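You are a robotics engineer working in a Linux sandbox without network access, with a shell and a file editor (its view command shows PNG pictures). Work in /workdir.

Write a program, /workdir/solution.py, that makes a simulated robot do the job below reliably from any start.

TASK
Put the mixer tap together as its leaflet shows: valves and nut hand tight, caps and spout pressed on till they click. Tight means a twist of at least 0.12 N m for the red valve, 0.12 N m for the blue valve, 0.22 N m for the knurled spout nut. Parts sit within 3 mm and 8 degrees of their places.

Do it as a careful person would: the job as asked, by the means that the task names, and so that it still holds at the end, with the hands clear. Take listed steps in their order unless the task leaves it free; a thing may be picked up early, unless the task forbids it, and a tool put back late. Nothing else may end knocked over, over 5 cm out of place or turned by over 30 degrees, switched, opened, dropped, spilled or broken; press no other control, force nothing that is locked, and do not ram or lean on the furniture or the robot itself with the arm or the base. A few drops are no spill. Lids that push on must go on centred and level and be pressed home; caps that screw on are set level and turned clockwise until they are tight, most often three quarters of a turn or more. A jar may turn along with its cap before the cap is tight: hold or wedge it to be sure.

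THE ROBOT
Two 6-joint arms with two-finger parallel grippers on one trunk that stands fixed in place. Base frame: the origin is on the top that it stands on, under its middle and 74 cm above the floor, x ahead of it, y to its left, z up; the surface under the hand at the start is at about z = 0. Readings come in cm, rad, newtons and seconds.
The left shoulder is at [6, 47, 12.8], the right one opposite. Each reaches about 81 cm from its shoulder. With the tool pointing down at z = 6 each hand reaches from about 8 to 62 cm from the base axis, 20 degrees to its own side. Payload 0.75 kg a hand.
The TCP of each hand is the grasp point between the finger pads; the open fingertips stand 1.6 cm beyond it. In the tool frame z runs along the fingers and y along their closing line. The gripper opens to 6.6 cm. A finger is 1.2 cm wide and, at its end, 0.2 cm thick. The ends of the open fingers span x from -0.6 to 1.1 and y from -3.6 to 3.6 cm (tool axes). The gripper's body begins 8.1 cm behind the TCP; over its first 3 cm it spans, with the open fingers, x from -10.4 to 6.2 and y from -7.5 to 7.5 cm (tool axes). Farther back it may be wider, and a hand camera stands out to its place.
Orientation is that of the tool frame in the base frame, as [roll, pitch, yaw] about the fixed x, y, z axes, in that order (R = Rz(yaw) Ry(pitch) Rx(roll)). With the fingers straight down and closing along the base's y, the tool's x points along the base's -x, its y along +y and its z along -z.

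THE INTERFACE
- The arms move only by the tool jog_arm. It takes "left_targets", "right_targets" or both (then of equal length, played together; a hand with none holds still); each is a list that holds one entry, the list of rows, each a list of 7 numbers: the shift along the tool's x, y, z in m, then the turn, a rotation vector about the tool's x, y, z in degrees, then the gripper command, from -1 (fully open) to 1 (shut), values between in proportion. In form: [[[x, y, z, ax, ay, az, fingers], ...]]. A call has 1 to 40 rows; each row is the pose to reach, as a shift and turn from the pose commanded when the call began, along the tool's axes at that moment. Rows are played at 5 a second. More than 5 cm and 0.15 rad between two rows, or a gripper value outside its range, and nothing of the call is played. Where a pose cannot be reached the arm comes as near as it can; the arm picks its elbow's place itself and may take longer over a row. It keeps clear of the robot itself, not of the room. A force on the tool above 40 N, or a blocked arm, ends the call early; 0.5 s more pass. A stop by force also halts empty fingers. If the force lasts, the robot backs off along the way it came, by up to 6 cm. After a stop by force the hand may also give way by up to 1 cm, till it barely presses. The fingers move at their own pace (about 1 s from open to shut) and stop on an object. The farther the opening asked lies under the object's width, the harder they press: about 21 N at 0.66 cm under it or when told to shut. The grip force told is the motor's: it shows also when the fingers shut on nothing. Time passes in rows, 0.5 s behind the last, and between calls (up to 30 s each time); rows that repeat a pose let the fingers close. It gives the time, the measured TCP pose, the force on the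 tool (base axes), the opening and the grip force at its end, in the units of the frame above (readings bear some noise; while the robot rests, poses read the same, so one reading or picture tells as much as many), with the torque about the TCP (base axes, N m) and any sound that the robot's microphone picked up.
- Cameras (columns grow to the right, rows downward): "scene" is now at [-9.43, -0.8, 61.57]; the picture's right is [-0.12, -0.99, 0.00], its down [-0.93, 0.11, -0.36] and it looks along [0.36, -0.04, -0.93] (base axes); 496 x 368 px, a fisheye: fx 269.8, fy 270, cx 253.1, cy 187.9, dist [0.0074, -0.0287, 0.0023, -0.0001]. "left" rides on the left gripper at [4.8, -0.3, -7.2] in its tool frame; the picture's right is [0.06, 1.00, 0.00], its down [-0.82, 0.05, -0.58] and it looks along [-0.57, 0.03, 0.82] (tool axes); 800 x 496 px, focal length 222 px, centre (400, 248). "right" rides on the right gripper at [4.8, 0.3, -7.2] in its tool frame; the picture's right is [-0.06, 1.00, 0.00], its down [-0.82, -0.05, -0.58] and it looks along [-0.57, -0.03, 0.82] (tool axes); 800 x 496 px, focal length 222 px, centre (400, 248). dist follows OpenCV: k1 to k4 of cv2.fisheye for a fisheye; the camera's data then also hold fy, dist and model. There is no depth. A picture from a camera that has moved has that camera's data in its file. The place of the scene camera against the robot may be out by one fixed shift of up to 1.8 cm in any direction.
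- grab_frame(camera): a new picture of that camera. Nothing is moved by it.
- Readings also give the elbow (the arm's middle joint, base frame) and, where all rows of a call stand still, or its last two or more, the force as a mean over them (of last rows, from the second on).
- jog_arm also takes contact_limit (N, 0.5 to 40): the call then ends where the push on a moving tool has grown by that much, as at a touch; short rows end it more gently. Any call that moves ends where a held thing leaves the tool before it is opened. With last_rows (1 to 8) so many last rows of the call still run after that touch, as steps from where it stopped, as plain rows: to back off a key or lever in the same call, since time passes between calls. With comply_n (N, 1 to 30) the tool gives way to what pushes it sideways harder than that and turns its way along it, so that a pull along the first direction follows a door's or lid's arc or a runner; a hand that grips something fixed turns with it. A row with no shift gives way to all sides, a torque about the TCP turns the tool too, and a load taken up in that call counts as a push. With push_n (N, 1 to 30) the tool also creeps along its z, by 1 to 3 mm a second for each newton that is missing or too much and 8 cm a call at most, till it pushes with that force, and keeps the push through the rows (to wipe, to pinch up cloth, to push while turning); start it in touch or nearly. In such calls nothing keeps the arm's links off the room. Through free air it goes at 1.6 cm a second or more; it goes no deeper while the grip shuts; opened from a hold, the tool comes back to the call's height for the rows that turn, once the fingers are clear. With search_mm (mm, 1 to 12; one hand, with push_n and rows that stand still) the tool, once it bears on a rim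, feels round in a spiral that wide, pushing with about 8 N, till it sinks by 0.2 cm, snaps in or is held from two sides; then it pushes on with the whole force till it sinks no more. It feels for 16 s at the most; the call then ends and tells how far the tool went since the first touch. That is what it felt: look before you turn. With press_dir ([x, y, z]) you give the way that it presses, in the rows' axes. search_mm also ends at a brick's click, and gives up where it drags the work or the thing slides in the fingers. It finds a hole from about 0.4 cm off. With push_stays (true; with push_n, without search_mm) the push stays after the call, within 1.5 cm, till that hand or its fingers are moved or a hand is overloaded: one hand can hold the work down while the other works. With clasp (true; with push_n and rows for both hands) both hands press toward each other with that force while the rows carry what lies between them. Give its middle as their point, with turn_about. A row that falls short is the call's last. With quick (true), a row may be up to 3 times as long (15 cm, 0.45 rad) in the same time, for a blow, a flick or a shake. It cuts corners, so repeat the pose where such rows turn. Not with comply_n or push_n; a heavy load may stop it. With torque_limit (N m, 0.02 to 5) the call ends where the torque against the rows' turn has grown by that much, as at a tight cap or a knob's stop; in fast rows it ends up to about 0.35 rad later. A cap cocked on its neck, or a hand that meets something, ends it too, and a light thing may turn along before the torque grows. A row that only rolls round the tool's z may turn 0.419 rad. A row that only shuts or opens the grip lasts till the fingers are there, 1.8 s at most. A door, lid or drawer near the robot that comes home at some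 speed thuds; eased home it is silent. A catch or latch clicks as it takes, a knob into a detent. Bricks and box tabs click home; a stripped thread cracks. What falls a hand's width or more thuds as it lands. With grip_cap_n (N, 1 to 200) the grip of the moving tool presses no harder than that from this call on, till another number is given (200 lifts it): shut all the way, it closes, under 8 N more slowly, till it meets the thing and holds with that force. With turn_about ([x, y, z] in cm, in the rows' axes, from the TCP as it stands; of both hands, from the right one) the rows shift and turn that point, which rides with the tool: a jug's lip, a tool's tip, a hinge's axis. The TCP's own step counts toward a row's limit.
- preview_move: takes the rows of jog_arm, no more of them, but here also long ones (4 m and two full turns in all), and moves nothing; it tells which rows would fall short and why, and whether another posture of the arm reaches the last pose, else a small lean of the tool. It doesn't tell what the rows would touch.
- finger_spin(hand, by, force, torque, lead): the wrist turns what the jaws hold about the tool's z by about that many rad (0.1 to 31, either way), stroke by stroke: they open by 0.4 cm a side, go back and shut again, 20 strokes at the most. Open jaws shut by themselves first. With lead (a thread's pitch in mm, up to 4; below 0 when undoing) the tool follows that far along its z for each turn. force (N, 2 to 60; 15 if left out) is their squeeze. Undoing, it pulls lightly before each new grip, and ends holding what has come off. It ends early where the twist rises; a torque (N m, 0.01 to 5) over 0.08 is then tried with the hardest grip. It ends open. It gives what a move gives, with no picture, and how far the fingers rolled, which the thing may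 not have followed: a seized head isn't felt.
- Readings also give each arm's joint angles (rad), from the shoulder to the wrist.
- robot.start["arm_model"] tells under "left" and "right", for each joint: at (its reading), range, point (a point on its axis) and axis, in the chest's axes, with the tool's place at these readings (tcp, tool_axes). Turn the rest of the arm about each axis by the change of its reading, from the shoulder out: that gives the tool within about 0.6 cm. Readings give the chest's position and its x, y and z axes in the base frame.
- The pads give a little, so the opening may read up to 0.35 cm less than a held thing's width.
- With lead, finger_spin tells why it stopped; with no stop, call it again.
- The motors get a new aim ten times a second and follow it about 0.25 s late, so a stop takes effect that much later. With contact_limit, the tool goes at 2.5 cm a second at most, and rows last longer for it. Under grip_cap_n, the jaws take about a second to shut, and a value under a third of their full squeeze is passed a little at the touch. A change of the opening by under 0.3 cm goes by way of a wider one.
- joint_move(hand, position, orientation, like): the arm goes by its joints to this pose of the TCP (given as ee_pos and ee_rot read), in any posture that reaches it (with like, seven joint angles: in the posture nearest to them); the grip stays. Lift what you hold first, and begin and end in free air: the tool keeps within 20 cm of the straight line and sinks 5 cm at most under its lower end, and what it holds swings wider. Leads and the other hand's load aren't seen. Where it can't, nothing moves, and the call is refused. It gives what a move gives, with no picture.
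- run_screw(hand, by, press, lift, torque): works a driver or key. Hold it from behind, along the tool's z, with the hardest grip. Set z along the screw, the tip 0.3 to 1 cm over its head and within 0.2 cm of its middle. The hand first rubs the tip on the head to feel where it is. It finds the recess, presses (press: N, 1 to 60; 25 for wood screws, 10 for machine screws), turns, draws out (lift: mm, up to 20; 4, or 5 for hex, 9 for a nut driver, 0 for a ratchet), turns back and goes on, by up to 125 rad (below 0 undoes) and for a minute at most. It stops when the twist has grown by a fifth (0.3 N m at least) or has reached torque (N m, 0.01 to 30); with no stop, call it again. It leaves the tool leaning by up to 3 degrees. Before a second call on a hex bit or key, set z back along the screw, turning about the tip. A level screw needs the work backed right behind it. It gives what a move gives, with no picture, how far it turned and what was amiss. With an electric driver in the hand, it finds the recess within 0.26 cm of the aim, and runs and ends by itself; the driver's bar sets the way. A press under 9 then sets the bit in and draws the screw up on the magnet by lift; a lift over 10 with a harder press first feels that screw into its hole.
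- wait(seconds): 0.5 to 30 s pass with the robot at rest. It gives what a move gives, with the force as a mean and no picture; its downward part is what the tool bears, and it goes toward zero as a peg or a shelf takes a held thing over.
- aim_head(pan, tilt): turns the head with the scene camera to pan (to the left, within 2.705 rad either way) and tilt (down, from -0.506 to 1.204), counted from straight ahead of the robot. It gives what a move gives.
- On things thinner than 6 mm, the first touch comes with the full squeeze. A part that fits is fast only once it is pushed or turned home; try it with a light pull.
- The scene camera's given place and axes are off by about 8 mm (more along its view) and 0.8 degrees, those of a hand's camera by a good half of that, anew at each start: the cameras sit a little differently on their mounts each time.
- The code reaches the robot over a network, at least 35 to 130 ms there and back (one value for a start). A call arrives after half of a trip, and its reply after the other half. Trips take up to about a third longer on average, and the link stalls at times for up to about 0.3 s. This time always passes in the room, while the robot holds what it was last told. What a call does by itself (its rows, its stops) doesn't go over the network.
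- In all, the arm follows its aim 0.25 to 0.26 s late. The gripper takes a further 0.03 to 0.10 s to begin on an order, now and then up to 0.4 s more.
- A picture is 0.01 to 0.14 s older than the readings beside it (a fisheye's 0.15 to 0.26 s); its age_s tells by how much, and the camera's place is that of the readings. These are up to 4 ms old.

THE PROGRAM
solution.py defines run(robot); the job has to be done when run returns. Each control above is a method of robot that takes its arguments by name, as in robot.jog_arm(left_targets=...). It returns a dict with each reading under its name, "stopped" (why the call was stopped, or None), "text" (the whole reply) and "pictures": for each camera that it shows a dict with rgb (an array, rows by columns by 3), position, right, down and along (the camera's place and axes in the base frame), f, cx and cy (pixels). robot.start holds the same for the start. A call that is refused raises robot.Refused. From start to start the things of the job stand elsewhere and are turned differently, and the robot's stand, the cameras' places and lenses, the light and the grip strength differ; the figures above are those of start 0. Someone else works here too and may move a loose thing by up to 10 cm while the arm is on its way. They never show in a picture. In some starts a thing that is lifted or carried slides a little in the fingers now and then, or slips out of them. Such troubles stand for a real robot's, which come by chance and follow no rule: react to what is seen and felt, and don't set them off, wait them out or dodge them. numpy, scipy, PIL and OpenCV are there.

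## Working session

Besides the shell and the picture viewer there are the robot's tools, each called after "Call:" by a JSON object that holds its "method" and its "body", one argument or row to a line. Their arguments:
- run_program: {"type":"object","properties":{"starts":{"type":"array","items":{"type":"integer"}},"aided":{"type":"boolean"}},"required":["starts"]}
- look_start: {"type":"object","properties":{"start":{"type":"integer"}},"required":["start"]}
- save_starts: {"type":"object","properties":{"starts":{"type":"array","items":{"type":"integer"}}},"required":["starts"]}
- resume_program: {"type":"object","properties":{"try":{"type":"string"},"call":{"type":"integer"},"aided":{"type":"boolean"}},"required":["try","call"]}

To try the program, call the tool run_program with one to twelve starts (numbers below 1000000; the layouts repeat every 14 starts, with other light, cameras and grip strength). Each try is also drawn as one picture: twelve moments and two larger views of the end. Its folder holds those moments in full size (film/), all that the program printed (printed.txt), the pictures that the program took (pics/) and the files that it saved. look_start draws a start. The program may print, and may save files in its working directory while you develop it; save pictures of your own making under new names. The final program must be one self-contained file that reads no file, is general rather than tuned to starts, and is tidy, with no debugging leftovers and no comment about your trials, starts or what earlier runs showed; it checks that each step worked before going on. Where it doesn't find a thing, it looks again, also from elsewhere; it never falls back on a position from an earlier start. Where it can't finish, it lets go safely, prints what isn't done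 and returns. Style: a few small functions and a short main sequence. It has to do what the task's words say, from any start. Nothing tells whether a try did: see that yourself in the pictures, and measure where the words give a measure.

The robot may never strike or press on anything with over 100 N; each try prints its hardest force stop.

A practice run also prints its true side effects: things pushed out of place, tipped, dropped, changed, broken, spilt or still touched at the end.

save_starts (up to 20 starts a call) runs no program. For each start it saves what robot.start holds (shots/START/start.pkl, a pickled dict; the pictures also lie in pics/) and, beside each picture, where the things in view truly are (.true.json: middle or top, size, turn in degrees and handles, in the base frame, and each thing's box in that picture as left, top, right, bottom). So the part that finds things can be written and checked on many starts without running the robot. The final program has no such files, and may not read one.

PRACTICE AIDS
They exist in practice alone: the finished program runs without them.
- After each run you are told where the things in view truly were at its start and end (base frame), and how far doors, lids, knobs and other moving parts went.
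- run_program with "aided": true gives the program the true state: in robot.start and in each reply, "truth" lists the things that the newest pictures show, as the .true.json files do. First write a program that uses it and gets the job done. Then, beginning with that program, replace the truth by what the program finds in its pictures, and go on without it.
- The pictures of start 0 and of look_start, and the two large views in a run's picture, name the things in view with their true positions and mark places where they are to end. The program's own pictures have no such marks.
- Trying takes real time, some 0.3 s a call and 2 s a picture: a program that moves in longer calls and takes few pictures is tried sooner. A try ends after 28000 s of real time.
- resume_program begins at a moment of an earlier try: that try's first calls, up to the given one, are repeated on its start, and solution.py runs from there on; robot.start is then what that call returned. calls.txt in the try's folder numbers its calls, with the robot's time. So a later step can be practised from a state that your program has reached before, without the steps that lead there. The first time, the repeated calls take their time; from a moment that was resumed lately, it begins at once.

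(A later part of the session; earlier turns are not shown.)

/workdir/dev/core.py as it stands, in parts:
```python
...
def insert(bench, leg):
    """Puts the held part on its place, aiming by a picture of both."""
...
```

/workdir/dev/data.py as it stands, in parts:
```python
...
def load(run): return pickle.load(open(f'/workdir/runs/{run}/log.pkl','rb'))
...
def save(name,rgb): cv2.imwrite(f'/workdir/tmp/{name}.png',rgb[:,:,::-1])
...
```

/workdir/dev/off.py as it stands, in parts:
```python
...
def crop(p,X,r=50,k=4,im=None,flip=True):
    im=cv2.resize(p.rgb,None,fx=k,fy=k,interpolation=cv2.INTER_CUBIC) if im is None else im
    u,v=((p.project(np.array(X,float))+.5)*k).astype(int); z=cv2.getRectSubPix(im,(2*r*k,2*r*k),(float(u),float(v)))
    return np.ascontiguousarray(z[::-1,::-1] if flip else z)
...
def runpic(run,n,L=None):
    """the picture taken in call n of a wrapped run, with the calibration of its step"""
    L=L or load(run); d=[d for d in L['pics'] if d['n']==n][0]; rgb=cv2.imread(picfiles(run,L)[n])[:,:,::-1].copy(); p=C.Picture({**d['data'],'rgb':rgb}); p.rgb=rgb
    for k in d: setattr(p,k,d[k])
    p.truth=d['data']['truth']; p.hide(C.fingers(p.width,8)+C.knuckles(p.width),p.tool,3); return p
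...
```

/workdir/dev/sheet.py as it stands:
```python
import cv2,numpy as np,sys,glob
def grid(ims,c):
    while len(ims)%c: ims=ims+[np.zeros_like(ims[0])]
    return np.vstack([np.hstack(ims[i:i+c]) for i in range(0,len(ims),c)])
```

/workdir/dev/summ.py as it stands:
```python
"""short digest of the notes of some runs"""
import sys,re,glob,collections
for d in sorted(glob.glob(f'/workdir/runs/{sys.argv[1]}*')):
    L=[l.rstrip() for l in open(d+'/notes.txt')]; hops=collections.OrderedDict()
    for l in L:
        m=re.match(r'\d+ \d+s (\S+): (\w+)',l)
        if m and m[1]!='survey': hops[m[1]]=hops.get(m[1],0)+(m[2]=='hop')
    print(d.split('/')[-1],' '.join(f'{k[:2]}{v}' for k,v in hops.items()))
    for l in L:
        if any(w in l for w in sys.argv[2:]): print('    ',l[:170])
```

Call:
{"method": "run_program", "body": {
  "starts": [28,29,30,32,33,34,36,37,38,39,40,41],
  "aided": true
}}

```text
start 28: the program ran to its end; ended at 1280 s after 824 calls; force stops 0; side effects: none; picture: runs/020_start28/film.png
truly, at the start (base frame, cm): cover plate middle [5.1, -15.7, 0.7], turned -164.0 degrees; valve seat middle [20.8, -32.0, 0.7], turned -116.0 degrees; seal ring middle [42.8, 27.4, 1.7], turned -94.0 degrees; valve seat middle [19.4, -5.2, 0.7], turned -65.0 degrees; seal ring middle [42.6, 22.2, 1.7], turned -95.0 degrees; flow limiter middle [23.1, 6.5, 0.7], turned 135.0 degrees; seal ring middle [42.2, 14.8, 1.7], turned -90.0 degrees; valve shroud middle [5.0, 23.1, 2.5], turned -180.0 degrees; cross handle middle [27.6, 26.6, 1.0], turned 172.0 degrees; valve shroud middle [27.3, 18.2, 2.5], turned -65.0 degrees; cross handle middle [44.6, -1.9, 1.0], turned 100.0 degrees; red valve middle [11.2, -3.1, 3.3], turned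 -10.0 degrees; red index cap middle [0.3, -29.4, 0.6], turned -83.0 degrees; blue valve middle [49.5, -16.4, 3.3], turned 79.0 degrees; blue index cap middle [13.0, -26.8, 0.6], turned -113.0 degrees; knurled spout nut middle [40.2, -34.2, 1.6], turned -13.0 degrees
truly, at the end (base frame, cm): cover plate middle [33.1, -4.1, 3.1], turned -90.0 degrees; valve shroud middle [33.3, 5.0, 6.3], turned -150.0 degrees; cross handle middle [33.2, 5.0, 9.8], turned 176.0 degrees; valve shroud middle [33.3, -13.0, 6.3], turned 68.0 degrees; cross handle middle [33.2, -13.0, 9.8], turned 91.0 degrees; red valve middle [33.2, 5.0, 8.4], turned 30.0 degrees; red index cap middle [33.2, 5.0, 11.5], turned -180.0 degrees; blue valve middle [33.2, -13.0, 8.4], turned 60.0 degrees; blue index cap middle [33.2, -13.0, 11.5], turned -159.0 degrees; knurled spout nut middle [33.2, -4.0, 5.7], turned 38.0 degrees; swan neck spout middle [28.5, -3.9, 13.7], turned -91.0 degrees; long peg middle [35.2, 49.4, 6.7], turned -90.0 degrees; short peg middle [25.2, 49.4, 4.4], turned -90.0 degrees; cutlery pot middle [34.2, 39.4, 4.3], turned -90.0 degrees; short peg middle [30.2, 49.4, 4.4], turned -90.0 degrees; short peg middle [20.2, 49.4, 4.4], turned -90.0 degrees
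Trying again: the flow limiter does not sit on its place.
Trying again: the fingers missed the flow limiter.
Trying again: the fingers missed the flow limiter.
Trying again: the fingers missed the flow limiter.
Trying again: the hand does not get down to the red index cap.
Trying again: the red index cap did not go in.
The tap is put together.

start 29: the program ran to its end; ended at 1228 s after 776 calls; force stops 0; side effects: none; picture: runs/020_start29/film.png
truly, at the start (base frame, cm): cover plate middle [16.2, -14.2, 0.7], turned 162.0 degrees; valve seat middle [53.2, 6.8, 0.7], turned 165.0 degrees; seal ring middle [47.2, 27.2, 1.7], turned -90.0 degrees; valve seat middle [62.4, 30.3, 0.7], turned 131.0 degrees; seal ring middle [47.2, 21.0, 1.7], turned -90.0 degrees; flow limiter middle [47.3, 3.0, 0.7], turned 166.0 degrees; seal ring middle [47.2, 14.8, 1.7], turned -90.0 degrees; valve shroud middle [25.4, 21.1, 2.5], turned 59.0 degrees; cross handle middle [26.2, 9.3, 1.0], turned 77.0 degrees; valve shroud middle [38.5, 18.9, 2.5], turned -120.0 degrees; cross handle middle [16.7, 24.6, 1.0], turned -49.0 degrees; red valve middle [11.7, -12.1, 4.6], turned -139.0 degrees; red index cap middle [29.0, -35.8, 0.6], turned -32.0 degrees; blue valve middle [49.2, -1.7, 3.3], turned -108.0 degrees; blue index cap middle [47.5, -13.4, 0.6], turned -92.0 degrees; knurled spout nut middle [40.1, -40.9, 1.6], turned -4.0 degrees
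truly, at the end (base frame, cm): cover plate middle [38.2, -4.1, 3.1], turned -90.0 degrees; valve shroud middle [38.3, 5.0, 6.3], turned 134.0 degrees; cross handle middle [38.2, -13.0, 9.8], turned -90.0 degrees; valve shroud middle [38.2, -13.1, 6.3], turned -165.0 degrees; cross handle middle [38.2, 5.0, 9.8], turned -91.0 degrees; red valve middle [38.2, 5.0, 8.4], turned -76.0 degrees; red index cap middle [38.2, 5.0, 11.5], turned -153.0 degrees; blue valve middle [38.2, -13.0, 8.4], turned -106.0 degrees; blue index cap middle [38.2, -13.0, 11.5], turned -107.0 degrees; knurled spout nut middle [38.2, -4.0, 5.7], turned 30.0 degrees; swan neck spout middle [33.5, -4.0, 13.7], turned -90.0 degrees; short peg middle [25.2, 49.4, 4.4], turned -90.0 degrees; short peg middle [30.2, 49.4, 4.4], turned -90.0 degrees; peg tip middle [25.2, 36.5, 1.0], turned -90.0 degrees; peg tip middle [25.2, 42.5, 1.0], turned -90.0 degrees; short peg middle [35.2, 49.4, 4.4], turned -90.0 degrees
The tap is put together.

start 30: the program ran to its end; ended at 2404 s after 1628 calls; force stops 5, the hardest at 48 N; side effects: none; picture: runs/020_start30/film.png
truly, at the start (base frame, cm): cover plate middle [7.4, -13.3, 0.7], turned 6.0 degrees; valve seat middle [44.8, -23.9, 0.7], turned 150.0 degrees; seal ring middle [42.2, 22.2, 1.7], turned -90.0 degrees; valve seat middle [42.6, -12.9, 0.7], turned 20.0 degrees; seal ring middle [42.2, 14.9, 1.7], turned -89.0 degrees; flow limiter middle [17.1, 3.4, 0.7], turned -96.0 degrees; seal ring middle [42.2, 9.8, 1.7], turned -90.0 degrees; valve shroud middle [24.3, -5.8, 2.5], turned 177.0 degrees; cross handle middle [31.6, 15.9, 1.0], turned 94.0 degrees; valve shroud middle [13.0, 12.2, 2.5], turned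 -175.0 degrees; cross handle middle [21.2, 15.9, 1.0], turned 39.0 degrees; red valve middle [21.4, -44.6, 3.3], turned -148.0 degrees; red index cap middle [15.4, -22.1, 0.6], turned -174.0 degrees; blue valve middle [43.6, -19.0, 3.3], turned 41.0 degrees; blue index cap middle [18.3, -46.0, 0.6], turned 57.0 degrees; knurled spout nut middle [4.0, -29.9, 1.6], turned 123.0 degrees
truly, at the end (base frame, cm): cover plate middle [33.2, -9.0, 3.1], turned 90.0 degrees; flow limiter middle [33.2, -9.0, 4.3], turned 161.0 degrees; valve shroud middle [33.1, -18.0, 6.3], turned 150.0 degrees; cross handle middle [33.2, 0.0, 9.8], turned 72.0 degrees; valve shroud middle [33.2, 0.0, 6.3], turned 109.0 degrees; cross handle middle [33.1, -18.0, 9.8], turned 91.0 degrees; red valve middle [33.2, 0.0, 8.4], turned -17.0 degrees; red index cap middle [33.2, 0.0, 11.5], turned 171.0 degrees; blue valve middle [33.2, -18.0, 8.4], turned 75.0 degrees; blue index cap middle [33.2, -18.0, 11.5], turned 148.0 degrees; knurled spout nut middle [33.2, -9.0, 5.7], turned 54.0 degrees; swan neck spout middle [34.0, -0.3, 4.7], turned -108.0 degrees; long peg middle [35.2, 44.4, 6.7], turned -90.0 degrees; short peg middle [25.2, 44.4, 4.4], turned -90.0 degrees; short peg middle [30.2, 44.4, 4.4], turned -90.0 degrees; short peg middle [20.2, 44.4, 4.4], turned -90.0 degrees
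Trying again: the right hand lost what it held.
Trying again: the cross handle did not go in.
Trying again: the cross handle did not go in.
Trying again: the cross handle did not go in.
Trying again: the cross handle did not go in.
Trying again: the spout did not go in.
Trying again: the spout did not go in.
Trying again: the fingers missed the spout.
Trying again: the fingers missed the spout.
Trying again: the spout did not go in.
Trying again: the spout is not where it was.
Trying again: the spout does not sit on its place.
Trying again: no hand can bring the spout to the tap.
Stopped: the spout could not be fitted. Not done: spout.

start 32: the program ran to its end; ended at 1317 s after 784 calls; force stops 0; side effects: none; picture: runs/020_start32/film.png
truly, at the start (base frame, cm): cover plate middle [24.7, 1.1, 0.7], turned -78.0 degrees; valve seat middle [33.3, -20.4, 0.7], turned -112.0 degrees; seal ring middle [47.4, 27.2, 1.7], turned -80.0 degrees; valve seat middle [47.1, -16.9, 0.7], turned -34.0 degrees; seal ring middle [46.9, 21.5, 1.7], turned -86.0 degrees; flow limiter middle [41.7, 23.7, 0.7], turned -55.0 degrees; seal ring middle [46.8, 15.8, 1.7], turned -99.0 degrees; valve shroud middle [15.3, -2.8, 2.5], turned 67.0 degrees; cross handle middle [33.5, 27.2, 1.0], turned 77.0 degrees; valve shroud middle [33.2, 18.7, 2.5], turned 91.0 degrees; cross handle middle [21.0, 19.7, 1.0], turned -98.0 degrees; red valve middle [44.6, -41.2, 3.3], turned 161.0 degrees; red index cap middle [54.3, -34.8, 0.6], turned -46.0 degrees; blue valve middle [33.9, -36.4, 3.3], turned 9.0 degrees; blue index cap middle [14.9, -35.9, 0.6], turned 38.0 degrees; knurled spout nut middle [12.1, -11.8, 1.6], turned -54.0 degrees
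truly, at the end (base frame, cm): cover plate middle [38.2, -4.0, 3.1], turned -90.0 degrees; valve shroud middle [38.2, -13.1, 6.3], turned 36.0 degrees; cross handle middle [38.2, -13.0, 9.8], turned -1.0 degrees; valve shroud middle [38.2, 4.9, 6.3], turned 75.0 degrees; cross handle middle [38.2, 5.0, 9.8], turned -88.0 degrees; red index cap middle [38.2, 5.0, 11.5], turned -134.0 degrees; blue index cap middle [38.2, -13.0, 11.5], turned 113.0 degrees; knurled spout nut middle [38.2, -4.0, 5.7], turned -92.0 degrees; swan neck spout middle [33.5, -4.0, 13.7], turned -90.0 degrees; short peg middle [25.2, 49.4, 4.4], turned -90.0 degrees; short peg middle [30.2, 49.4, 4.4], turned -90.0 degrees; peg tip middle [25.2, 36.5, 1.0], turned -90.0 degrees; peg tip middle [25.2, 42.5, 1.0], turned -90.0 degrees; short peg middle [25.2, 54.2, 4.4], turned -90.0 degrees; short peg middle [35.2, 49.4, 4.4], turned -90.0 degrees; short peg middle [30.2, 54.2, 4.4], turned -90.0 degrees
Trying again: the valve seat is not where it was.
The tap is put together.

start 33: the program ran to its end; ended at 1950 s after 857 calls; force stops 0; side effects: none; picture: runs/020_start33/film.png
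truly, at the start (base frame, cm): cover plate middle [19.2, 0.8, 0.7], turned -50.0 degrees; valve seat middle [52.7, 16.5, 0.7], turned -39.0 degrees; seal ring middle [47.2, 27.2, 1.7], turned -90.0 degrees; valve seat middle [49.1, 2.8, 0.7], turned -46.0 degrees; seal ring middle [47.2, 20.3, 1.7], turned -91.0 degrees; flow limiter middle [61.2, 26.3, 0.7], turned -139.0 degrees; seal ring middle [47.1, 15.3, 1.7], turned -87.0 degrees; valve shroud middle [27.4, 20.9, 2.5], turned -84.0 degrees; cross handle middle [36.1, 27.6, 1.0], turned 148.0 degrees; valve shroud middle [35.2, 15.5, 2.5], turned 37.0 degrees; cross handle middle [17.1, 17.9, 1.0], turned 135.0 degrees; red valve middle [19.8, -5.8, 3.3], turned 170.0 degrees; red index cap middle [26.4, -42.8, 0.6], turned -32.0 degrees; blue valve middle [45.7, 0.3, 3.3], turned 140.0 degrees; blue index cap middle [22.7, -17.0, 0.6], turned 72.0 degrees; knurled spout nut middle [33.9, -35.7, 1.6], turned -71.0 degrees
truly, at the end (base frame, cm): cover plate middle [38.2, -4.1, 3.1], turned 90.0 degrees; seal ring middle [47.2, 27.2, 1.7], turned -90.0 degrees; seal ring middle [47.2, 20.3, 1.7], turned -91.0 degrees; seal ring middle [47.1, 15.3, 1.7], turned -87.0 degrees; valve shroud middle [27.4, 20.9, 2.5], turned -84.0 degrees; cross handle middle [36.1, 27.6, 1.0], turned 148.0 degrees; valve shroud middle [35.3, 15.7, 2.5], turned 38.0 degrees; cross handle middle [17.1, 17.9, 1.0], turned 135.0 degrees; red valve middle [16.3, -9.8, 3.3], turned 165.0 degrees; red index cap middle [26.4, -42.8, 0.6], turned -32.0 degrees; blue valve middle [45.7, 0.3, 3.3], turned 140.0 degrees; blue index cap middle [22.7, -17.0, 0.6], turned 72.0 degrees; knurled spout nut middle [33.9, -35.7, 1.6], turned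 -71.0 degrees; swan neck spout middle [47.9, -26.5, 9.1], turned 90.0 degrees; cutlery pot middle [39.2, 39.5, 4.3], turned -90.0 degrees; mixer tap leaflet middle [66.8, -0.4, 13.3], turned -87.0 degrees
Trying again: the hand does not get down to the cover plate.
Trying again: the right hand lost what it held.
Trying again: the left hand lost what it held.
Trying again: the valve seat does not sit on its place.
Trying again: the valve seat is not to be found.
Trying again: the valve seat is not to be found.
Trying again: the valve seat is not where it was.
Trying again: the valve seat is not where it was.
Trying again: the valve seat is not to be found.
Trying again: the valve seat is not to be found.
Trying again: the fingers missed the valve seat.
Stopped: the valve seat could not be fitted. Not done: valve seat, flow limiter, seal ring, seal ring, seal ring, red valve, blue valve, spout nut, valve shroud, valve shroud, cross handle, cross handle, red index cap, blue index cap, spout.

start 34: the program ran to its end; ended at 1606 s after 687 calls; force stops 0; side effects: none; picture: runs/020_start34/film.png
truly, at the start (base frame, cm): cover plate middle [9.9, -3.9, 0.7], turned -88.0 degrees; valve seat middle [46.6, -19.9, 0.7], turned 13.0 degrees; seal ring middle [42.2, 27.2, 1.7], turned -90.0 degrees; valve seat middle [49.6, 1.5, 0.7], turned 168.0 degrees; seal ring middle [42.1, 21.4, 1.7], turned -99.0 degrees; flow limiter middle [42.9, 2.8, 0.7], turned -105.0 degrees; seal ring middle [42.2, 14.8, 1.7], turned -90.0 degrees; valve shroud middle [24.5, 23.4, 2.5], turned 26.0 degrees; cross handle middle [13.3, 22.4, 1.0], turned -39.0 degrees; valve shroud middle [18.3, -5.7, 2.5], turned -90.0 degrees; cross handle middle [19.9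, 7.4, 1.0], turned 103.0 degrees; red valve middle [22.5, -36.4, 3.3], turned -174.0 degrees; red index cap middle [13.0, -32.5, 0.6], turned 179.0 degrees; blue valve middle [41.7, -4.6, 3.3], turned 100.0 degrees; blue index cap middle [30.8, -33.0, 0.6], turned 29.0 degrees; knurled spout nut middle [42.9, -13.3, 1.6], turned 71.0 degrees
truly, at the end (base frame, cm): cover plate middle [33.1, -4.1, 3.1], turned -90.0 degrees; valve shroud middle [24.5, 23.4, 2.5], turned 26.0 degrees; cross handle middle [5.9, 16.6, 1.0], turned -35.0 degrees; valve shroud middle [18.3, -5.7, 2.5], turned -90.0 degrees; cross handle middle [19.9, 7.4, 1.0], turned 103.0 degrees; red valve middle [22.5, -36.4, 3.3], turned -174.0 degrees; red index cap middle [13.0, -32.5, 0.6], turned 179.0 degrees; blue valve middle [41.7, -4.6, 3.3], turned 100.0 degrees; blue index cap middle [30.8, -33.0, 0.6], turned 29.0 degrees; knurled spout nut middle [42.9, -13.3, 1.6], turned 71.0 degrees; swan neck spout middle [42.9, -26.5, 9.1], turned 90.0 degrees; peg tip middle [20.2, 36.5, 1.0], turned -90.0 degrees; green collar middle [29.2, -64.0, 1.4], turned -90.0 degrees; pink collar middle [19.2, -64.0, 1.4], turned -90.0 degrees; cutlery pot middle [34.2, 39.5, 4.3], turned -90.0 degrees; peg tip middle [20.2, 42.5, 1.0], turned -90.0 degrees
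Trying again: the valve seat does not sit on its place.
Trying again: the valve seat is not where it was.
Trying again: the valve seat is not where it was.
Trying again: the valve seat is not to be found.
Trying again: the valve seat is not to be found.
Trying again: the valve seat is not to be found.
Trying again: the valve seat is not to be found.
Trying again: the valve seat is not where it was.
Stopped: the valve seat could not be fitted. Not done: valve seat, flow limiter, seal ring, seal ring, seal ring, red valve, blue valve, spout nut, valve shroud, valve shroud, cross handle, cross handle, red index cap, blue index cap, spout.

start 36: the program ran to its end; ended at 1171 s after 709 calls; force stops 0; side effects: none; picture: runs/020_start36/film.png
truly, at the start (base frame, cm): cover plate middle [14.6, -5.4, 0.7], turned 104.0 degrees; valve seat middle [52.8, 13.2, 0.7], turned 173.0 degrees; seal ring middle [47.3, 27.6, 1.7], turned -96.0 degrees; valve seat middle [25.3, 4.6, 0.7], turned -17.0 degrees; seal ring middle [47.2, 21.0, 1.7], turned -90.0 degrees; flow limiter middle [45.3, -20.9, 0.7], turned -1.0 degrees; seal ring middle [47.3, 14.3, 1.7], turned -81.0 degrees; valve shroud middle [50.3, 4.4, 2.5], turned -2.0 degrees; cross handle middle [22.4, 13.4, 1.0], turned -68.0 degrees; valve shroud middle [62.5, 23.1, 2.5], turned 179.0 degrees; cross handle middle [55.1, 22.4, 1.0], turned 76.0 degrees; red valve middle [15.7, -29.7, 3.3], turned -54.0 degrees; red index cap middle [40.6, -36.6, 0.6], turned -113.0 degrees; blue valve middle [28.3, -31.1, 3.3], turned 76.0 degrees; blue index cap middle [47.6, -15.0, 0.6], turned 135.0 degrees; knurled spout nut middle [33.3, -47.4, 1.6], turned 52.0 degrees
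truly, at the end (base frame, cm): cover plate middle [38.2, -4.1, 3.1], turned 90.0 degrees; valve shroud middle [38.1, 5.0, 6.3], turned -1.0 degrees; cross handle middle [38.2, 5.0, 9.8], turned -91.0 degrees; valve shroud middle [38.3, -13.0, 6.3], turned -75.0 degrees; cross handle middle [38.1, -13.0, 9.8], turned 2.0 degrees; red index cap middle [38.2, 5.0, 11.5], turned 143.0 degrees; blue index cap middle [38.2, -13.0, 11.5], turned 152.0 degrees; knurled spout nut middle [38.2, -4.0, 5.7], turned 85.0 degrees; swan neck spout middle [33.5, -4.0, 13.7], turned -90.0 degrees; short peg middle [25.2, 49.4, 4.4], turned -90.0 degrees; short peg middle [30.2, 49.4, 4.4], turned -90.0 degrees; peg tip middle [25.2, 36.5, 1.0], turned -90.0 degrees; peg tip middle [25.2, 42.5, 1.0], turned -90.0 degrees; short peg middle [35.2, 49.4, 4.4], turned -90.0 degrees; long peg middle [40.2, 49.4, 6.7], turned -90.0 degrees; short peg middle [25.2, 54.2, 4.4], turned -90.0 degrees
The tap is put together.

start 37: the program ran to its end; ended at 1213 s after 783 calls; force stops 0; side effects: none; picture: runs/020_start37/film.png
truly, at the start (base frame, cm): cover plate middle [22.8, -12.6, 0.7], turned 95.0 degrees; valve seat middle [43.7, -0.7, 0.7], turned 161.0 degrees; seal ring middle [42.2, 22.2, 1.7], turned -90.0 degrees; valve seat middle [47.7, -13.1, 0.7], turned -150.0 degrees; seal ring middle [42.0, 16.8, 1.7], turned -91.0 degrees; flow limiter middle [48.6, -3.9, 0.7], turned 69.0 degrees; seal ring middle [42.2, 9.8, 1.7], turned -90.0 degrees; valve shroud middle [11.6, -6.4, 2.5], turned 40.0 degrees; cross handle middle [10.8, 22.8, 1.0], turned -49.0 degrees; valve shroud middle [23.5, 20.1, 2.5], turned -176.0 degrees; cross handle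 middle [24.2, 9.0, 1.0], turned 72.0 degrees; red valve middle [40.4, -38.6, 3.3], turned 28.0 degrees; red index cap middle [1.9, -24.3, 0.6], turned 80.0 degrees; blue valve middle [36.9, -44.1, 3.3], turned 80.0 degrees; blue index cap middle [22.8, -39.5, 0.6], turned 50.0 degrees; knurled spout nut middle [6.1, -15.9, 1.6], turned -119.0 degrees
truly, at the end (base frame, cm): cover plate middle [33.2, -9.1, 3.1], turned 90.0 degrees; flow limiter middle [33.2, -9.0, 4.3], turned 48.0 degrees; valve shroud middle [33.2, -18.0, 6.3], turned -5.0 degrees; cross handle middle [33.2, 0.0, 9.8], turned -1.0 degrees; valve shroud middle [33.3, -0.1, 6.3], turned -176.0 degrees; cross handle middle [33.2, -18.0, 9.8], turned 0.0 degrees; red valve middle [33.2, 0.0, 8.4], turned 164.0 degrees; red index cap middle [33.2, 0.0, 11.5], turned 83.0 degrees; blue index cap middle [33.2, -18.0, 11.5], turned 65.0 degrees; knurled spout nut middle [33.2, -9.0, 5.7], turned -128.0 degrees; swan neck spout middle [28.5, -8.9, 13.7], turned -92.0 degrees; long peg middle [35.2, 44.4, 6.7], turned -90.0 degrees; short peg middle [25.2, 44.4, 4.4], turned -90.0 degrees; short peg middle [30.2, 44.4, 4.4], turned -90.0 degrees; short peg middle [20.2, 44.4, 4.4], turned -90.0 degrees; long peg middle [35.2, 49.2, 6.7], turned -90.0 degrees
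Trying again: the flow limiter does not sit on its place.
Trying again: the red index cap did not go in.
The tap is put together.

start 38: the program ran to its end; ended at 2239 s after 1282 calls; force stops 0; side effects: none; picture: runs/020_start38/film.png
truly, at the start (base frame, cm): cover plate middle [27.4, -19.2, 0.7], turned -91.0 degrees; valve seat middle [52.6, -14.2, 0.7], turned -13.0 degrees; seal ring middle [46.8, 16.2, 1.7], turned -94.0 degrees; valve seat middle [54.2, 9.1, 0.7], turned -20.0 degrees; seal ring middle [46.9, 10.9, 1.7], turned -91.0 degrees; flow limiter middle [47.1, -16.3, 0.7], turned 18.0 degrees; seal ring middle [46.6, 4.2, 1.7], turned -93.0 degrees; valve shroud middle [34.8, 2.9, 2.5], turned 35.0 degrees; cross handle middle [17.1, -13.7, 1.0], turned 171.0 degrees; valve shroud middle [24.8, 1.2, 2.5], turned -75.0 degrees; cross handle middle [27.6, 17.9, 1.0], turned 6.0 degrees; red valve middle [24.9, -47.5, 3.3], turned 45.0 degrees; red index cap middle [18.9, -29.7, 0.6], turned 80.0 degrees; blue valve middle [26.7, -7.6, 4.6], turned -17.0 degrees; blue index cap middle [52.2, -22.3, 0.6], turned 174.0 degrees; knurled spout nut middle [42.6, -51.6, 1.6], turned -177.0 degrees
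truly, at the end (base frame, cm): cover plate middle [38.2, -14.1, 3.1], turned -90.0 degrees; valve shroud middle [38.1, -23.0, 6.3], turned 104.0 degrees; cross handle middle [38.1, -5.0, 9.8], turned -180.0 degrees; valve shroud middle [38.3, -5.0, 6.3], turned -30.0 degrees; cross handle middle [38.2, -23.0, 9.8], turned -179.0 degrees; red index cap middle [38.2, -5.0, 11.5], turned 80.0 degrees; blue index cap middle [38.2, -23.0, 11.5], turned 174.0 degrees; knurled spout nut middle [38.2, -14.0, 5.7], turned -143.0 degrees; swan neck spout middle [53.3, -38.2, 1.3], turned 55.0 degrees; short peg middle [25.2, 39.4, 4.4], turned -90.0 degrees; short peg middle [30.2, 39.4, 4.4], turned -90.0 degrees; short peg middle [25.2, 44.2, 4.4], turned -90.0 degrees; short peg middle [30.2, 44.2, 4.4], turned -90.0 degrees; short peg middle [35.2, 39.4, 4.4], turned -90.0 degrees; long peg middle [40.2, 39.4, 6.7], turned -90.0 degrees; short peg middle [35.2, 44.2, 4.4], turned -90.0 degrees
Trying again: the valve seat is not where it was.
Trying again: the right hand lost what it held.
Trying again: the cross handle is not where it was.
Trying again: the cross handle is not where it was.
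Trying again: the cross handle is not where it was.
Trying again: the cross handle is not where it was.
Trying again: the spout did not go in.
Trying again: the spout did not go in.
Trying again: the spout did not go in.
Trying again: the spout is not where it was.
Trying again: no hand can bring the spout to the tap.
Trying again: no hand can bring the spout to the tap.
Trying again: no hand can bring the spout to the tap.
Trying again: no hand can bring the spout to the tap.
Stopped: the spout could not be fitted. Not done: spout.

start 39: the program ran to its end; ended at 1164 s after 716 calls; force stops 0; side effects: none; picture: runs/020_start39/film.png
truly, at the start (base frame, cm): cover plate middle [25.4, -4.9, 0.7], turned -91.0 degrees; valve seat middle [31.8, 2.9, 0.7], turned -78.0 degrees; seal ring middle [47.2, 27.2, 1.7], turned -90.0 degrees; valve seat middle [52.7, -14.0, 0.7], turned 89.0 degrees; seal ring middle [47.0, 21.5, 1.7], turned -94.0 degrees; flow limiter middle [57.2, 19.5, 0.7], turned 88.0 degrees; seal ring middle [47.1, 14.6, 1.7], turned -105.0 degrees; valve shroud middle [32.5, 20.9, 2.5], turned 88.0 degrees; cross handle middle [11.4, 6.6, 1.0], turned 69.0 degrees; valve shroud middle [23.1, 25.1, 2.5], turned 106.0 degrees; cross handle middle [52.7, 2.8, 1.0], turned -114.0 degrees; red valve middle [37.6, -41.2, 3.3], turned 168.0 degrees; red index cap middle [31.9, -42.7, 0.6], turned 109.0 degrees; blue valve middle [44.8, -11.0, 3.3], turned 161.0 degrees; blue index cap middle [11.2, -5.7, 0.6], turned -5.0 degrees; knurled spout nut middle [22.9, -32.7, 1.6], turned 178.0 degrees
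truly, at the end (base frame, cm): cover plate middle [38.2, -4.0, 3.1], turned -90.0 degrees; valve shroud middle [38.3, -13.0, 6.3], turned 43.0 degrees; cross handle middle [38.2, 5.0, 9.8], turned 88.0 degrees; valve shroud middle [38.2, 5.0, 6.3], turned 46.0 degrees; cross handle middle [38.2, -13.0, 9.8], turned -91.0 degrees; red valve middle [38.2, 5.0, 8.4], turned -150.0 degrees; red index cap middle [38.2, 5.0, 11.5], turned 5.0 degrees; blue index cap middle [38.2, -13.0, 11.5], turned -35.0 degrees; knurled spout nut middle [38.2, -4.0, 5.7], turned 170.0 degrees; swan neck spout middle [33.5, -3.9, 13.7], turned -91.0 degrees; short peg middle [25.2, 49.4, 4.4], turned -90.0 degrees; short peg middle [30.2, 49.4, 4.4], turned -90.0 degrees; peg tip middle [25.2, 36.5, 1.0], turned -90.0 degrees; peg tip middle [25.2, 42.5, 1.0], turned -90.0 degrees; short peg middle [35.2, 49.4, 4.4], turned -90.0 degrees; long peg middle [40.2, 49.4, 6.7], turned -90.0 degrees
The tap is put together.

start 40: the program ran to its end; ended at 2053 s after 1440 calls; force stops 5, the hardest at 40 N; side effects: none; picture: runs/020_start40/film.png
truly, at the start (base frame, cm): cover plate middle [25.5, -5.2, 0.7], turned -94.0 degrees; valve seat middle [50.3, -6.1, 0.7], turned 87.0 degrees; seal ring middle [46.8, 27.8, 1.7], turned -79.0 degrees; valve seat middle [46.3, 1.6, 0.7], turned 98.0 degrees; seal ring middle [47.1, 20.3, 1.7], turned -95.0 degrees; flow limiter middle [49.2, -19.0, 0.7], turned -173.0 degrees; seal ring middle [46.8, 14.5, 1.7], turned -94.0 degrees; valve shroud middle [26.3, 16.5, 2.5], turned -163.0 degrees; cross handle middle [20.8, 25.3, 1.0], turned 98.0 degrees; valve shroud middle [13.2, 8.3, 2.5], turned 11.0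 degrees; cross handle middle [36.0, 22.1, 1.0], turned -25.0 degrees; red valve middle [18.2, 1.8, 3.3], turned 73.0 degrees; red index cap middle [33.2, -39.1, 0.6], turned 117.0 degrees; blue valve middle [41.2, -36.4, 3.3], turned -131.0 degrees; blue index cap middle [25.2, -45.3, 0.6], turned -46.0 degrees; knurled spout nut middle [11.9, -12.1, 1.6], turned -85.0 degrees
truly, at the end (base frame, cm): cover plate middle [38.2, -4.1, 3.1], turned -90.0 degrees; valve shroud middle [38.2, 5.0, 6.3], turned 136.0 degrees; cross handle middle [38.2, 4.9, 9.8], turned 88.0 degrees; valve shroud middle [38.1, -13.1, 6.3], turned -63.0 degrees; cross handle middle [30.8, 22.4, 1.0], turned 1.0 degrees; red index cap middle [33.2, -39.1, 0.6], turned 117.0 degrees; blue valve middle [38.2, -13.0, 8.4], turned -105.0 degrees; blue index cap middle [25.2, -45.3, 0.6], turned -46.0 degrees; knurled spout nut middle [38.2, -4.0, 5.7], turned -150.0 degrees; swan neck spout middle [47.9, -26.5, 9.1], turned 90.0 degrees; peg tip middle [25.2, 36.5, 1.0], turned -90.0 degrees; cutlery pot middle [39.2, 39.4, 4.3], turned -90.0 degrees; peg tip middle [25.2, 42.5, 1.0], turned -90.0 degrees; short peg middle [30.2, 49.4, 4.4], turned -90.0 degrees; short peg middle [35.2, 49.4, 4.4], turned -90.0 degrees; short peg middle [25.2, 49.4, 4.4], turned -90.0 degrees
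Trying again: the cross handle does not sit on its place.
Trying again: the cross handle did not go in.
Trying again: the cross handle did not go in.
Trying again: the cross handle did not go in.
Trying again: the cross handle did not go in.
Trying again: the left hand cannot rise: stopped in row 3 (left hand): the force on the tool passed its limit at 40 N (the readings are from after the stop); the commanded pose is now the measured one.
Trying again: the cross handle did not go in.
Trying again: the cross handle did not go in.
Stopped: the cross handle could not be fitted. Not done: cross handle, cross handle, red index cap, blue index cap, spout.

start 41: the program ran to its end; ended at 1137 s after 722 calls; force stops 0; side effects: none; picture: runs/020_start41/film.png
truly, at the start (base frame, cm): cover plate middle [14.5, -6.0, 0.7], turned 66.0 degrees; valve seat middle [50.5, 6.3, 0.7], turned -34.0 degrees; seal ring middle [46.9, 26.6, 1.7], turned -89.0 degrees; valve seat middle [30.4, -14.5, 0.7], turned 68.0 degrees; seal ring middle [47.2, 19.7, 1.7], turned -92.0 degrees; flow limiter middle [39.8, 17.2, 0.7], turned 89.0 degrees; seal ring middle [47.3, 14.2, 1.7], turned -93.0 degrees; valve shroud middle [31.6, 21.2, 2.5], turned 13.0 degrees; cross handle middle [20.7, 22.9, 1.0], turned -144.0 degrees; valve shroud middle [27.9, 2.2, 2.5], turned 23.0 degrees; cross handle middle [16.9, 12.3, 1.0], turned 106.0 degrees; red valve middle [21.3, -29.2, 3.3], turned 166.0 degrees; red index cap middle [18.5, -20.9, 0.6], turned -98.0 degrees; blue valve middle [36.1, -36.6, 3.3], turned 28.0 degrees; blue index cap middle [16.4, -36.1, 0.6], turned 172.0 degrees; knurled spout nut middle [9.1, -30.8, 1.6], turned 64.0 degrees
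truly, at the end (base frame, cm): cover plate middle [38.3, -4.0, 3.1], turned 90.0 degrees; flow limiter middle [38.2, -4.0, 4.3], turned -29.0 degrees; valve shroud middle [38.2, 5.1, 6.3], turned 86.0 degrees; cross handle middle [38.2, 5.1, 9.8], turned 179.0 degrees; valve shroud middle [38.3, -13.0, 6.3], turned 8.0 degrees; cross handle middle [38.2, -13.0, 9.8], turned 90.0 degrees; red valve middle [38.2, 5.0, 8.4], turned 59.0 degrees; red index cap middle [38.2, 5.0, 11.5], turned 95.0 degrees; blue valve middle [38.2, -13.0, 8.4], turned 75.0 degrees; blue index cap middle [38.2, -13.0, 11.5], turned 154.0 degrees; knurled spout nut middle [38.2, -4.0, 5.7], turned 41.0 degrees; swan neck spout middle [33.5, -4.0, 13.7], turned -90.0 degrees; short peg middle [25.2, 49.4, 4.4], turned -90.0 degrees; short peg middle [30.2, 49.4, 4.4], turned -90.0 degrees; peg tip middle [25.2, 36.5, 1.0], turned -90.0 degrees; peg tip middle [25.2, 42.5, 1.0], turned -90.0 degrees
Trying again: the flow limiter does not sit on its place.
The tap is put together.
```

```bash
cd /workdir; cp -r src tmp/src020; python dev/summ.py 020 XXX; grep -h "bore\|seat.*seen\|limiter.*seen" runs/020_start{28,34,37,41}/notes.txt | cut -c1-200 | head -60
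```

```text
020_start28 pl1 se1 se1 li2 ri5 ri1 ri1 va1 va1 nu2 sh1 sh1 ha1 ha1 ca3 ca1 sp1
020_start29 pl1 se4 se1 li1 ri3 ri2 ri4 va2 va1 nu1 sh1 sh1 ha1 ha4 ca1 ca1 sp1
020_start30 pl1 se1 se1 li1 ri1 ri2 ri2 va1 va1 nu1 sh1 sh1 ha8 ha73 ca1 ca1 sp34
020_start32 pl1 se3 se1 li1 ri7 ri1 ri1 va1 va2 nu1 sh3 sh1 ha1 ha1 ca1 ca1 sp1
020_start33 pl1 se1 se1
020_start34 pl1 se1 se1
020_start36 pl1 se2 se1 li1 ri1 ri1 ri1 va1 va1 nu1 sh1 sh1 ha1 ha1 ca1 ca1 sp1
020_start37 pl1 se1 se1 li2 ri1 ri1 ri1 va1 va2 nu2 sh1 sh1 ha2 ha1 ca2 ca1 sp1
020_start38 pl1 se1 se1 li1 ri3 ri1 ri1 va1 va1 nu1 sh1 sh1 ha2 ha1 ca3 ca1 sp29
020_start39 pl1 se1 se1 li1 ri1 ri4 ri2 va2 va1 nu1 sh2 sh1 ha1 ha1 ca1 ca1 sp1
020_start40 pl1 se1 se2 li1 ri2 ri5 ri1 va1 va2 nu1 sh1 sh2 ha121
020_start41 pl1 se1 se1 li2 ri1 ri1 ri1 va2 va1 nu3 sh1 sh1 ha1 ha1 ca1 ca1 sp1
126 222s seat+9: seen 0.25 [-0.04 0.04 2.81 -0.73 -0.06 -0.00] | true [0.00 -0.10 3.60] tilt 0 yaw -45.00
126 222s seat+9: bore 0.86 0.17
149 254s seat-9: seen 0.21 [-0.03 -0.37 2.78 0.26 0.11 0.00] | true [0.00 0.00 3.60] tilt 0 yaw -130.00
149 254s seat-9: bore 0.70 0.16
171 280s limiter+0: seen 0.36 [0.02 0.28 2.16 -0.27 -0.09 -0.00] | true [0.10 0.10 5.40] tilt 25 yaw 115.00
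171 280s limiter+0: bore -0.04 -0.04
175 282s limiter+0: seen 0.53 [0.01 -0.12 2.18 -22.90 0.28 0.05] | true [0.10 0.10 5.40] tilt 25 yaw 115.00
175 282s limiter+0: bore -0.04 -0.04
175 282s limiter+0: bore -0.03 -0.03
256 403s limiter+0: seen 0.23 [0.02 0.04 2.82 0.42 -0.12 -0.00] | true [-0.10 0.00 3.60] tilt 0 yaw -60.00
256 403s limiter+0: bore 0.55 0.08
129 237s seat+9: seen 0.28 [-0.03 -0.03 2.77 0.03 -0.55 0.00] | true [0.00 0.00 3.60] tilt 0 yaw -128.00
129 237s seat+9: bore 0.92 0.19
154 269s seat-9: seen 0.23 [-0.23 -0.01 2.79 0.32 -0.31 -0.00] | true [0.00 0.10 3.60] tilt 0 yaw 148.00
154 269s seat-9: bore 0.00 0.00
158 271s seat-9: seen 0.24 [-0.11 -0.46 2.18 -19.11 0.60 0.11] | true [0.00 0.10 3.60] tilt 0 yaw 148.00
158 271s seat-9: bore 0.00 0.00
158 271s seat-9: bore 0.00 0.00
164 277s seat-9: seen 0.26 [-0.31 -0.16 2.20 0.04 -0.04 0.00] | true [0.00 0.10 3.60] tilt 0 yaw 148.00
164 277s seat-9: bore 0.00 0.00
168 279s seat-9: seen 0.33 [-0.62 -0.38 2.22 -10.87 18.67 -0.01] | true [0.00 0.10 3.60] tilt 0 yaw 148.00
168 279s seat-9: bore 0.00 0.00
168 279s seat-9: bore 0.00 0.00
207 397s seat-9: seen 0.33 [-0.34 0.30 2.18 0.03 -0.22 0.00]
207 397s seat-9: bore nan 0.00
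211 400s seat-9: seen 0.31 [-0.61 -0.36 2.21 -11.51 18.09 -0.16]
211 400s seat-9: bore nan 0.00
211 400s seat-9: bore 0.00 0.00
126 218s seat+9: seen 0.21 [-0.34 -0.29 2.84 -0.03 0.50 -0.00] | true [0.00 0.00 3.60] tilt 0 yaw -141.00
126 218s seat+9: bore 0.78 0.07
151 252s seat-9: seen 0.30 [0.06 -0.03 2.71 -0.68 1.61 0.00] | true [0.00 0.00 3.60] tilt 0 yaw 11.00
151 252s seat-9: bore 0.64 0.04
174 278s limiter+0: seen 0.34 [-0.03 -0.02 2.81 -2.63 0.31 0.00] | true [0.00 0.10 5.40] tilt 26 yaw 90.00
174 278s limiter+0: bore -0.24 -0.23
178 281s limiter+0: seen 0.57 [-0.20 -0.07 2.26 -16.38 18.26 -0.89] | true [0.00 0.10 5.40] tilt 26 yaw 90.00
178 281s limiter+0: bore -0.24 -0.23
178 281s limiter+0: bore 0.00 0.00
218 330s limiter+0: seen 0.20 [-0.08 -0.10 2.18 -0.05 -0.07 0.00] | true [0.00 0.00 3.60] tilt 0 yaw 48.00
218 330s limiter+0: bore 0.61 -0.01
130 226s seat+9: seen 0.19 [-0.09 0.05 2.19 -0.10 0.06 -0.00] | true [0.00 0.00 3.60] tilt 0 yaw -27.00
130 226s seat+9: bore 0.90 0.19
152 256s seat-9: seen 0.17 [-0.04 0.01 2.20 0.61 -0.45 0.00] | true [0.00 0.00 3.60] tilt 0 yaw 113.00
152 256s seat-9: bore 0.81 0.08
176 289s limiter+0: seen 0.38 [-0.10 0.04 2.73 0.05 0.47 -0.00] | true [0.10 0.00 5.40] tilt 26 yaw 60.00
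176 289s limiter+0: bore -0.04 -0.06
180 291s limiter+0: seen 0.46 [-0.19 0.02 2.25 13.53 20.82 0.23] | true [0.10 0.00 5.40] tilt 26 yaw 60.00
180 291s limiter+0: bore -0.04 -0.06
180 291s limiter+0: bore -0.03 -0.05
223 352s limiter+0: seen 0.24 [0.04 -0.07 2.79 -0.32 -0.42 -0.00] | true [0.00 0.00 3.60] tilt 0 yaw -29.00
223 352s limiter+0: bore 0.54 0.00
```

```bash
cd /workdir; cat dev/off.py
```

```text
from data import *
import core as C, time
JIG={0:(33.2,-4),6:(33.2,-4),2:(33.2,-9),7:(33.2,-9),9:(33.2,-9),10:(38.2,-14)}
def jig_of(k): return np.r_[JIG.get(k%14,(38.2,-4)),0]
class Fake:
    def __init__(s,L): s.L=L; s.start=s.un(L[0]['r'])
    def un(s,r): return {**r,'pictures':{c:unpack(p) for c,p in r['pictures'].items()}}
    def grab_frame(s,camera): return s.un(s.e['r'])
DEG=np.array([1,1,1,57.3,57.3,57.3])
def draw(p,solids,T,k=1,im=None,col=(0,255,0),**kw):
    im=cv2.resize(p.image,None,fx=k,fy=k,interpolation=cv2.INTER_CUBIC) if im is None else im
    X=C.visible_edges(p,solids,T,2.0/k**.5,**kw)[0]
    if len(X):
      for u,v in (p.project(C.apply(T,X))+.5)*k-.5: cv2.circle(im,(int(round(u)),int(round(v))),0,col,1)
    return im
def logpics(run,tag=None,hand=None):
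    L=load(run); out=[]; files=picfiles(run,L)
    for d in L['pics']:
        if (tag is None or tag in d['tag']) and (hand is None or hand==d['hand']):
            rgb=cv2.imread(files[d['n']])[:,:,::-1].copy(); p=C.Picture({**d['data'],'rgb':rgb}); p.rgb=rgb
            for k in d:
                setattr(p,k,d[k])
            p.truth=d['data']['truth']; p.hide(C.fingers(p.width,8)+C.knuckles(p.width),p.tool,3); out.append(p)
    return out
def crop(p,X,r=50,k=4,im=None,flip=True):
    im=cv2.resize(p.rgb,None,fx=k,fy=k,interpolation=cv2.INTER_CUBIC) if im is None else im
    u,v=((p.project(np.array(X,float))+.5)*k).astype(int); z=cv2.getRectSubPix(im,(2*r*k,2*r*k),(float(u),float(v)))
    return np.ascontiguousarray(z[::-1,::-1] if flip else z)
def picfiles(run,L):
    fs=sorted((f for f in glob.glob(f'/workdir/runs/{run}/pics/*.png') if int(os.path.basename(f).split('_')[0])>0),key=lambda f:int(os.path.basename(f).split('_')[0]))
    ns=[c['n'] for c in L['calls'] if c['name']=='grab_frame']
    return dict(zip(ns[::-1],fs[::-1]))
def calibrated(run,tag='survey'):
    L=load(run); P=logpics(run,tag); A={}
    for d in L['arms']:
        a=C.Arm.__new__(C.Arm); vars(a).update(d); A[a.name]=a
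    for p in P: p.arm=A[p.hand]; p.pose=p.arm.pose_at(p.joints)@p.arm.mount
    return P,A,L
def ticks(im,x0,x1,y0,y1,k,step=2):
    for x in range(int(x0)+1,int(x1)+1):
        if x%step==0: cv2.line(im,(0,int((x1-x)*k)),(6,int((x1-x)*k)),(255,0,255),1); cv2.putText(im,str(x),(8,int((x1-x)*k)+3),0,.35,(255,0,255))
    for y in range(int(y0)+1,int(y1)+1):
        if y%step==0: cv2.line(im,(int((y1-y)*k),0),(int((y1-y)*k),6),(255,0,255),1); cv2.putText(im,str(y),(int((y1-y)*k)-9,16),0,.35,(255,0,255))
    return im
def ortho(P,z,x0,x1,y0,y1,k=20,step=2):
    X,Y=np.meshgrid(np.arange(x1,x0,-1/k),np.arange(y1,y0,-1/k),indexing='ij'); G=np.stack([X,Y,X*0+z],-1); S=0; W=1e-9
    for p in P:
        u=p.project(G); d=G-p.pose[:3,3]; w=C.sample(p.free,u)*(d[...,2]**2/(d**2).sum(-1)**2*400)**3; S=S+C.sample(p.rgb,u)*w[...,None]; W=W+w
    return ticks((S/W[...,None]).astype('u1'),x0,x1,y0,y1,k,step)
def runpic(run,n,L=None):
    """the picture taken in call n of a wrapped run, with the calibration of its step"""
    L=L or load(run); d=[d for d in L['pics'] if d['n']==n][0]; rgb=cv2.imread(picfiles(run,L)[n])[:,:,::-1].copy(); p=C.Picture({**d['data'],'rgb':rgb}); p.rgb=rgb
    for k in d: setattr(p,k,d[k])
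    p.truth=d['data']['truth']; p.hide(C.fingers(p.width,8)+C.knuckles(p.width),p.tool,3); return p
def notes(run,*words): return [(int(l.split()[0]),l.rstrip()) for l in open(f'/workdir/runs/{run}/notes.txt') if l[0].isdigit() and all(w in l for w in words)]
def state_bench(L,tag):
    st=[s for s in L['states'] if s['tag']==tag][0]; K={x.name:x for x in [*C.ALL_PARTS,C.STAND,C.RACK,C.LEAFLET]}; b=C.Bench.__new__(C.Bench); b.arms=[]
    for d in st['arms']: a=C.Arm.__new__(C.Arm); vars(a).update(d); b.arms.append(a)
    b.parts=[]
    for n,T,f in st['parts']: p=C.Part(K[n],T); p.fitted=f; b.parts.append(p)
    b.fixtures={K[n]:C.Part(K[n],T) for n,T in st['fixtures']}; b.clutter=st['clutter']; b.robot_solids=[s.moved(b.arms[0].first_base) for s in (C.cylinder("black",5.5,-1,8),C.cylinder("black",3,-1,60))]
    return b
```

```bash
cd /workdir/dev; cat data.py | head -40; cat > /tmp/v1.py <<'E'
import sys; sys.path.insert(0,'/workdir/dev')
from off import *
ims=[]
for run,ns,y in (('020_start34',(152,154,156,158),-9),('020_start34',(127,129),9),('020_start28',(169,171),0)):
    L=load(run)
    for n in ns:
        p=runpic(run,n,L); ims.append(crop(p,(0,y,6),r=40,k=4))
save('a',np.vstack([np.hstack(ims[:4]),np.hstack(ims[4:])]))
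E
python /tmp/v1.py; sed -n '/seat-9: STEP/,/TROUBLE/p' ../runs/020_start34/notes.txt | cut -c1-170
```

```text
import sys; sys.path.insert(0,'/workdir/dev')
from probe import *
from sheet import grid
import glob
np.set_printoptions(precision=2,suppress=True,linewidth=200)
def load(run): return pickle.load(open(f'/workdir/runs/{run}/log.pkl','rb'))
def pics(run,tag=None,hand=None):
    out=[]
    for e in load(run):
        if e['name']=='pic' and (tag is None or e['tag']==tag) and (hand is None or e['hand']==hand):
            p=unpack(e['r']['pictures'][e['hand']]); p['e']=e; p['hand']=e['hand']; out.append(p)
    return out
def save(name,rgb): cv2.imwrite(f'/workdir/tmp/{name}.png',rgb[:,:,::-1])
def zoom(im,x0,y0,x1,y1,k,ticks=20):
    z=cv2.resize(np.ascontiguousarray(im[y0:y1,x0:x1]),None,fx=k,fy=k,interpolation=cv2.INTER_CUBIC)
    if ticks:
        for x in range(-(-x0//ticks)*ticks,x1,ticks):
            X=int((x-x0+.5)*k); cv2.line(z,(X,0),(X,6),(255,0,255),1); cv2.putText(z,str(x),(X-12,18),0,0.35,(255,0,255),1)
        for y in range(-(-y0//ticks)*ticks,y1,ticks):
            Y=int((y-y0+.5)*k); cv2.line(z,(0,Y),(6,Y),(255,0,255),1); cv2.putText(z,str(y),(8,Y+4),0,0.35,(255,0,255),1)
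    return z
import os
if os.path.basename(sys.argv[0]) not in ('robot_link.py',):
    for _f in ('a','b','c'):
        if os.path.exists(f'/workdir/tmp/{_f}.png'): os.remove(f'/workdir/tmp/{_f}.png')
129 237s seat-9: STEP valve seat -9.00
129 237s seat-9: LEG 4.13 right [16.29 5.42 0.07] 26.00
132 245s seat-9: located 0.67 [0.04 0.09 -0.06]
135 248s seat-9: located 0.60 [0.04 0.07 -0.16]
140 253s seat-9: down [0.29 -0.09 -0.04] [2.00 2.70 -3.30]
141 254s seat-9: width 1.56
141 254s seat-9: grip 1.56 [0.12 0.00 -0.02]
144 259s seat-9: hold 0.61 46 [-0.02 0.02 -0.03 -0.05 0.26 0.03] | true [1.70 1.90 8.70] tilt 1 yaw 152.00
144 259s seat-9: tap 0.47 828 [-0.05 -0.02 0.04]
148 264s seat-9: hop [-0.04 0.02 6.27] | true [-0.10 -0.10 6.30] tilt 1 yaw 152.00
152 267s seat-9: tap 0.45 612 [-0.03 -0.04 0.03]
154 269s seat-9: tap 0.47 567 [-0.03 0.07 -0.07]
154 269s seat-9: seen 0.23 [-0.23 -0.01 2.79 0.32 -0.31 -0.00] | true [0.00 0.10 3.60] tilt 0 yaw 148.00
154 269s seat-9: bore 0.00 0.00
156 270s seat-9: tap 0.50 494 [-0.01 0.06 -0.04]
158 271s seat-9: tap 0.46 735 [-0.05 -0.04 0.02]
158 271s seat-9: seen 0.24 [-0.11 -0.46 2.18 -19.11 0.60 0.11] | true [0.00 0.10 3.60] tilt 0 yaw 148.00
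158 271s seat-9: bore 0.00 0.00
158 271s seat-9: bore 0.00 0.00
158 271s seat-9: TROUBLE the valve seat does not sit on its place
```

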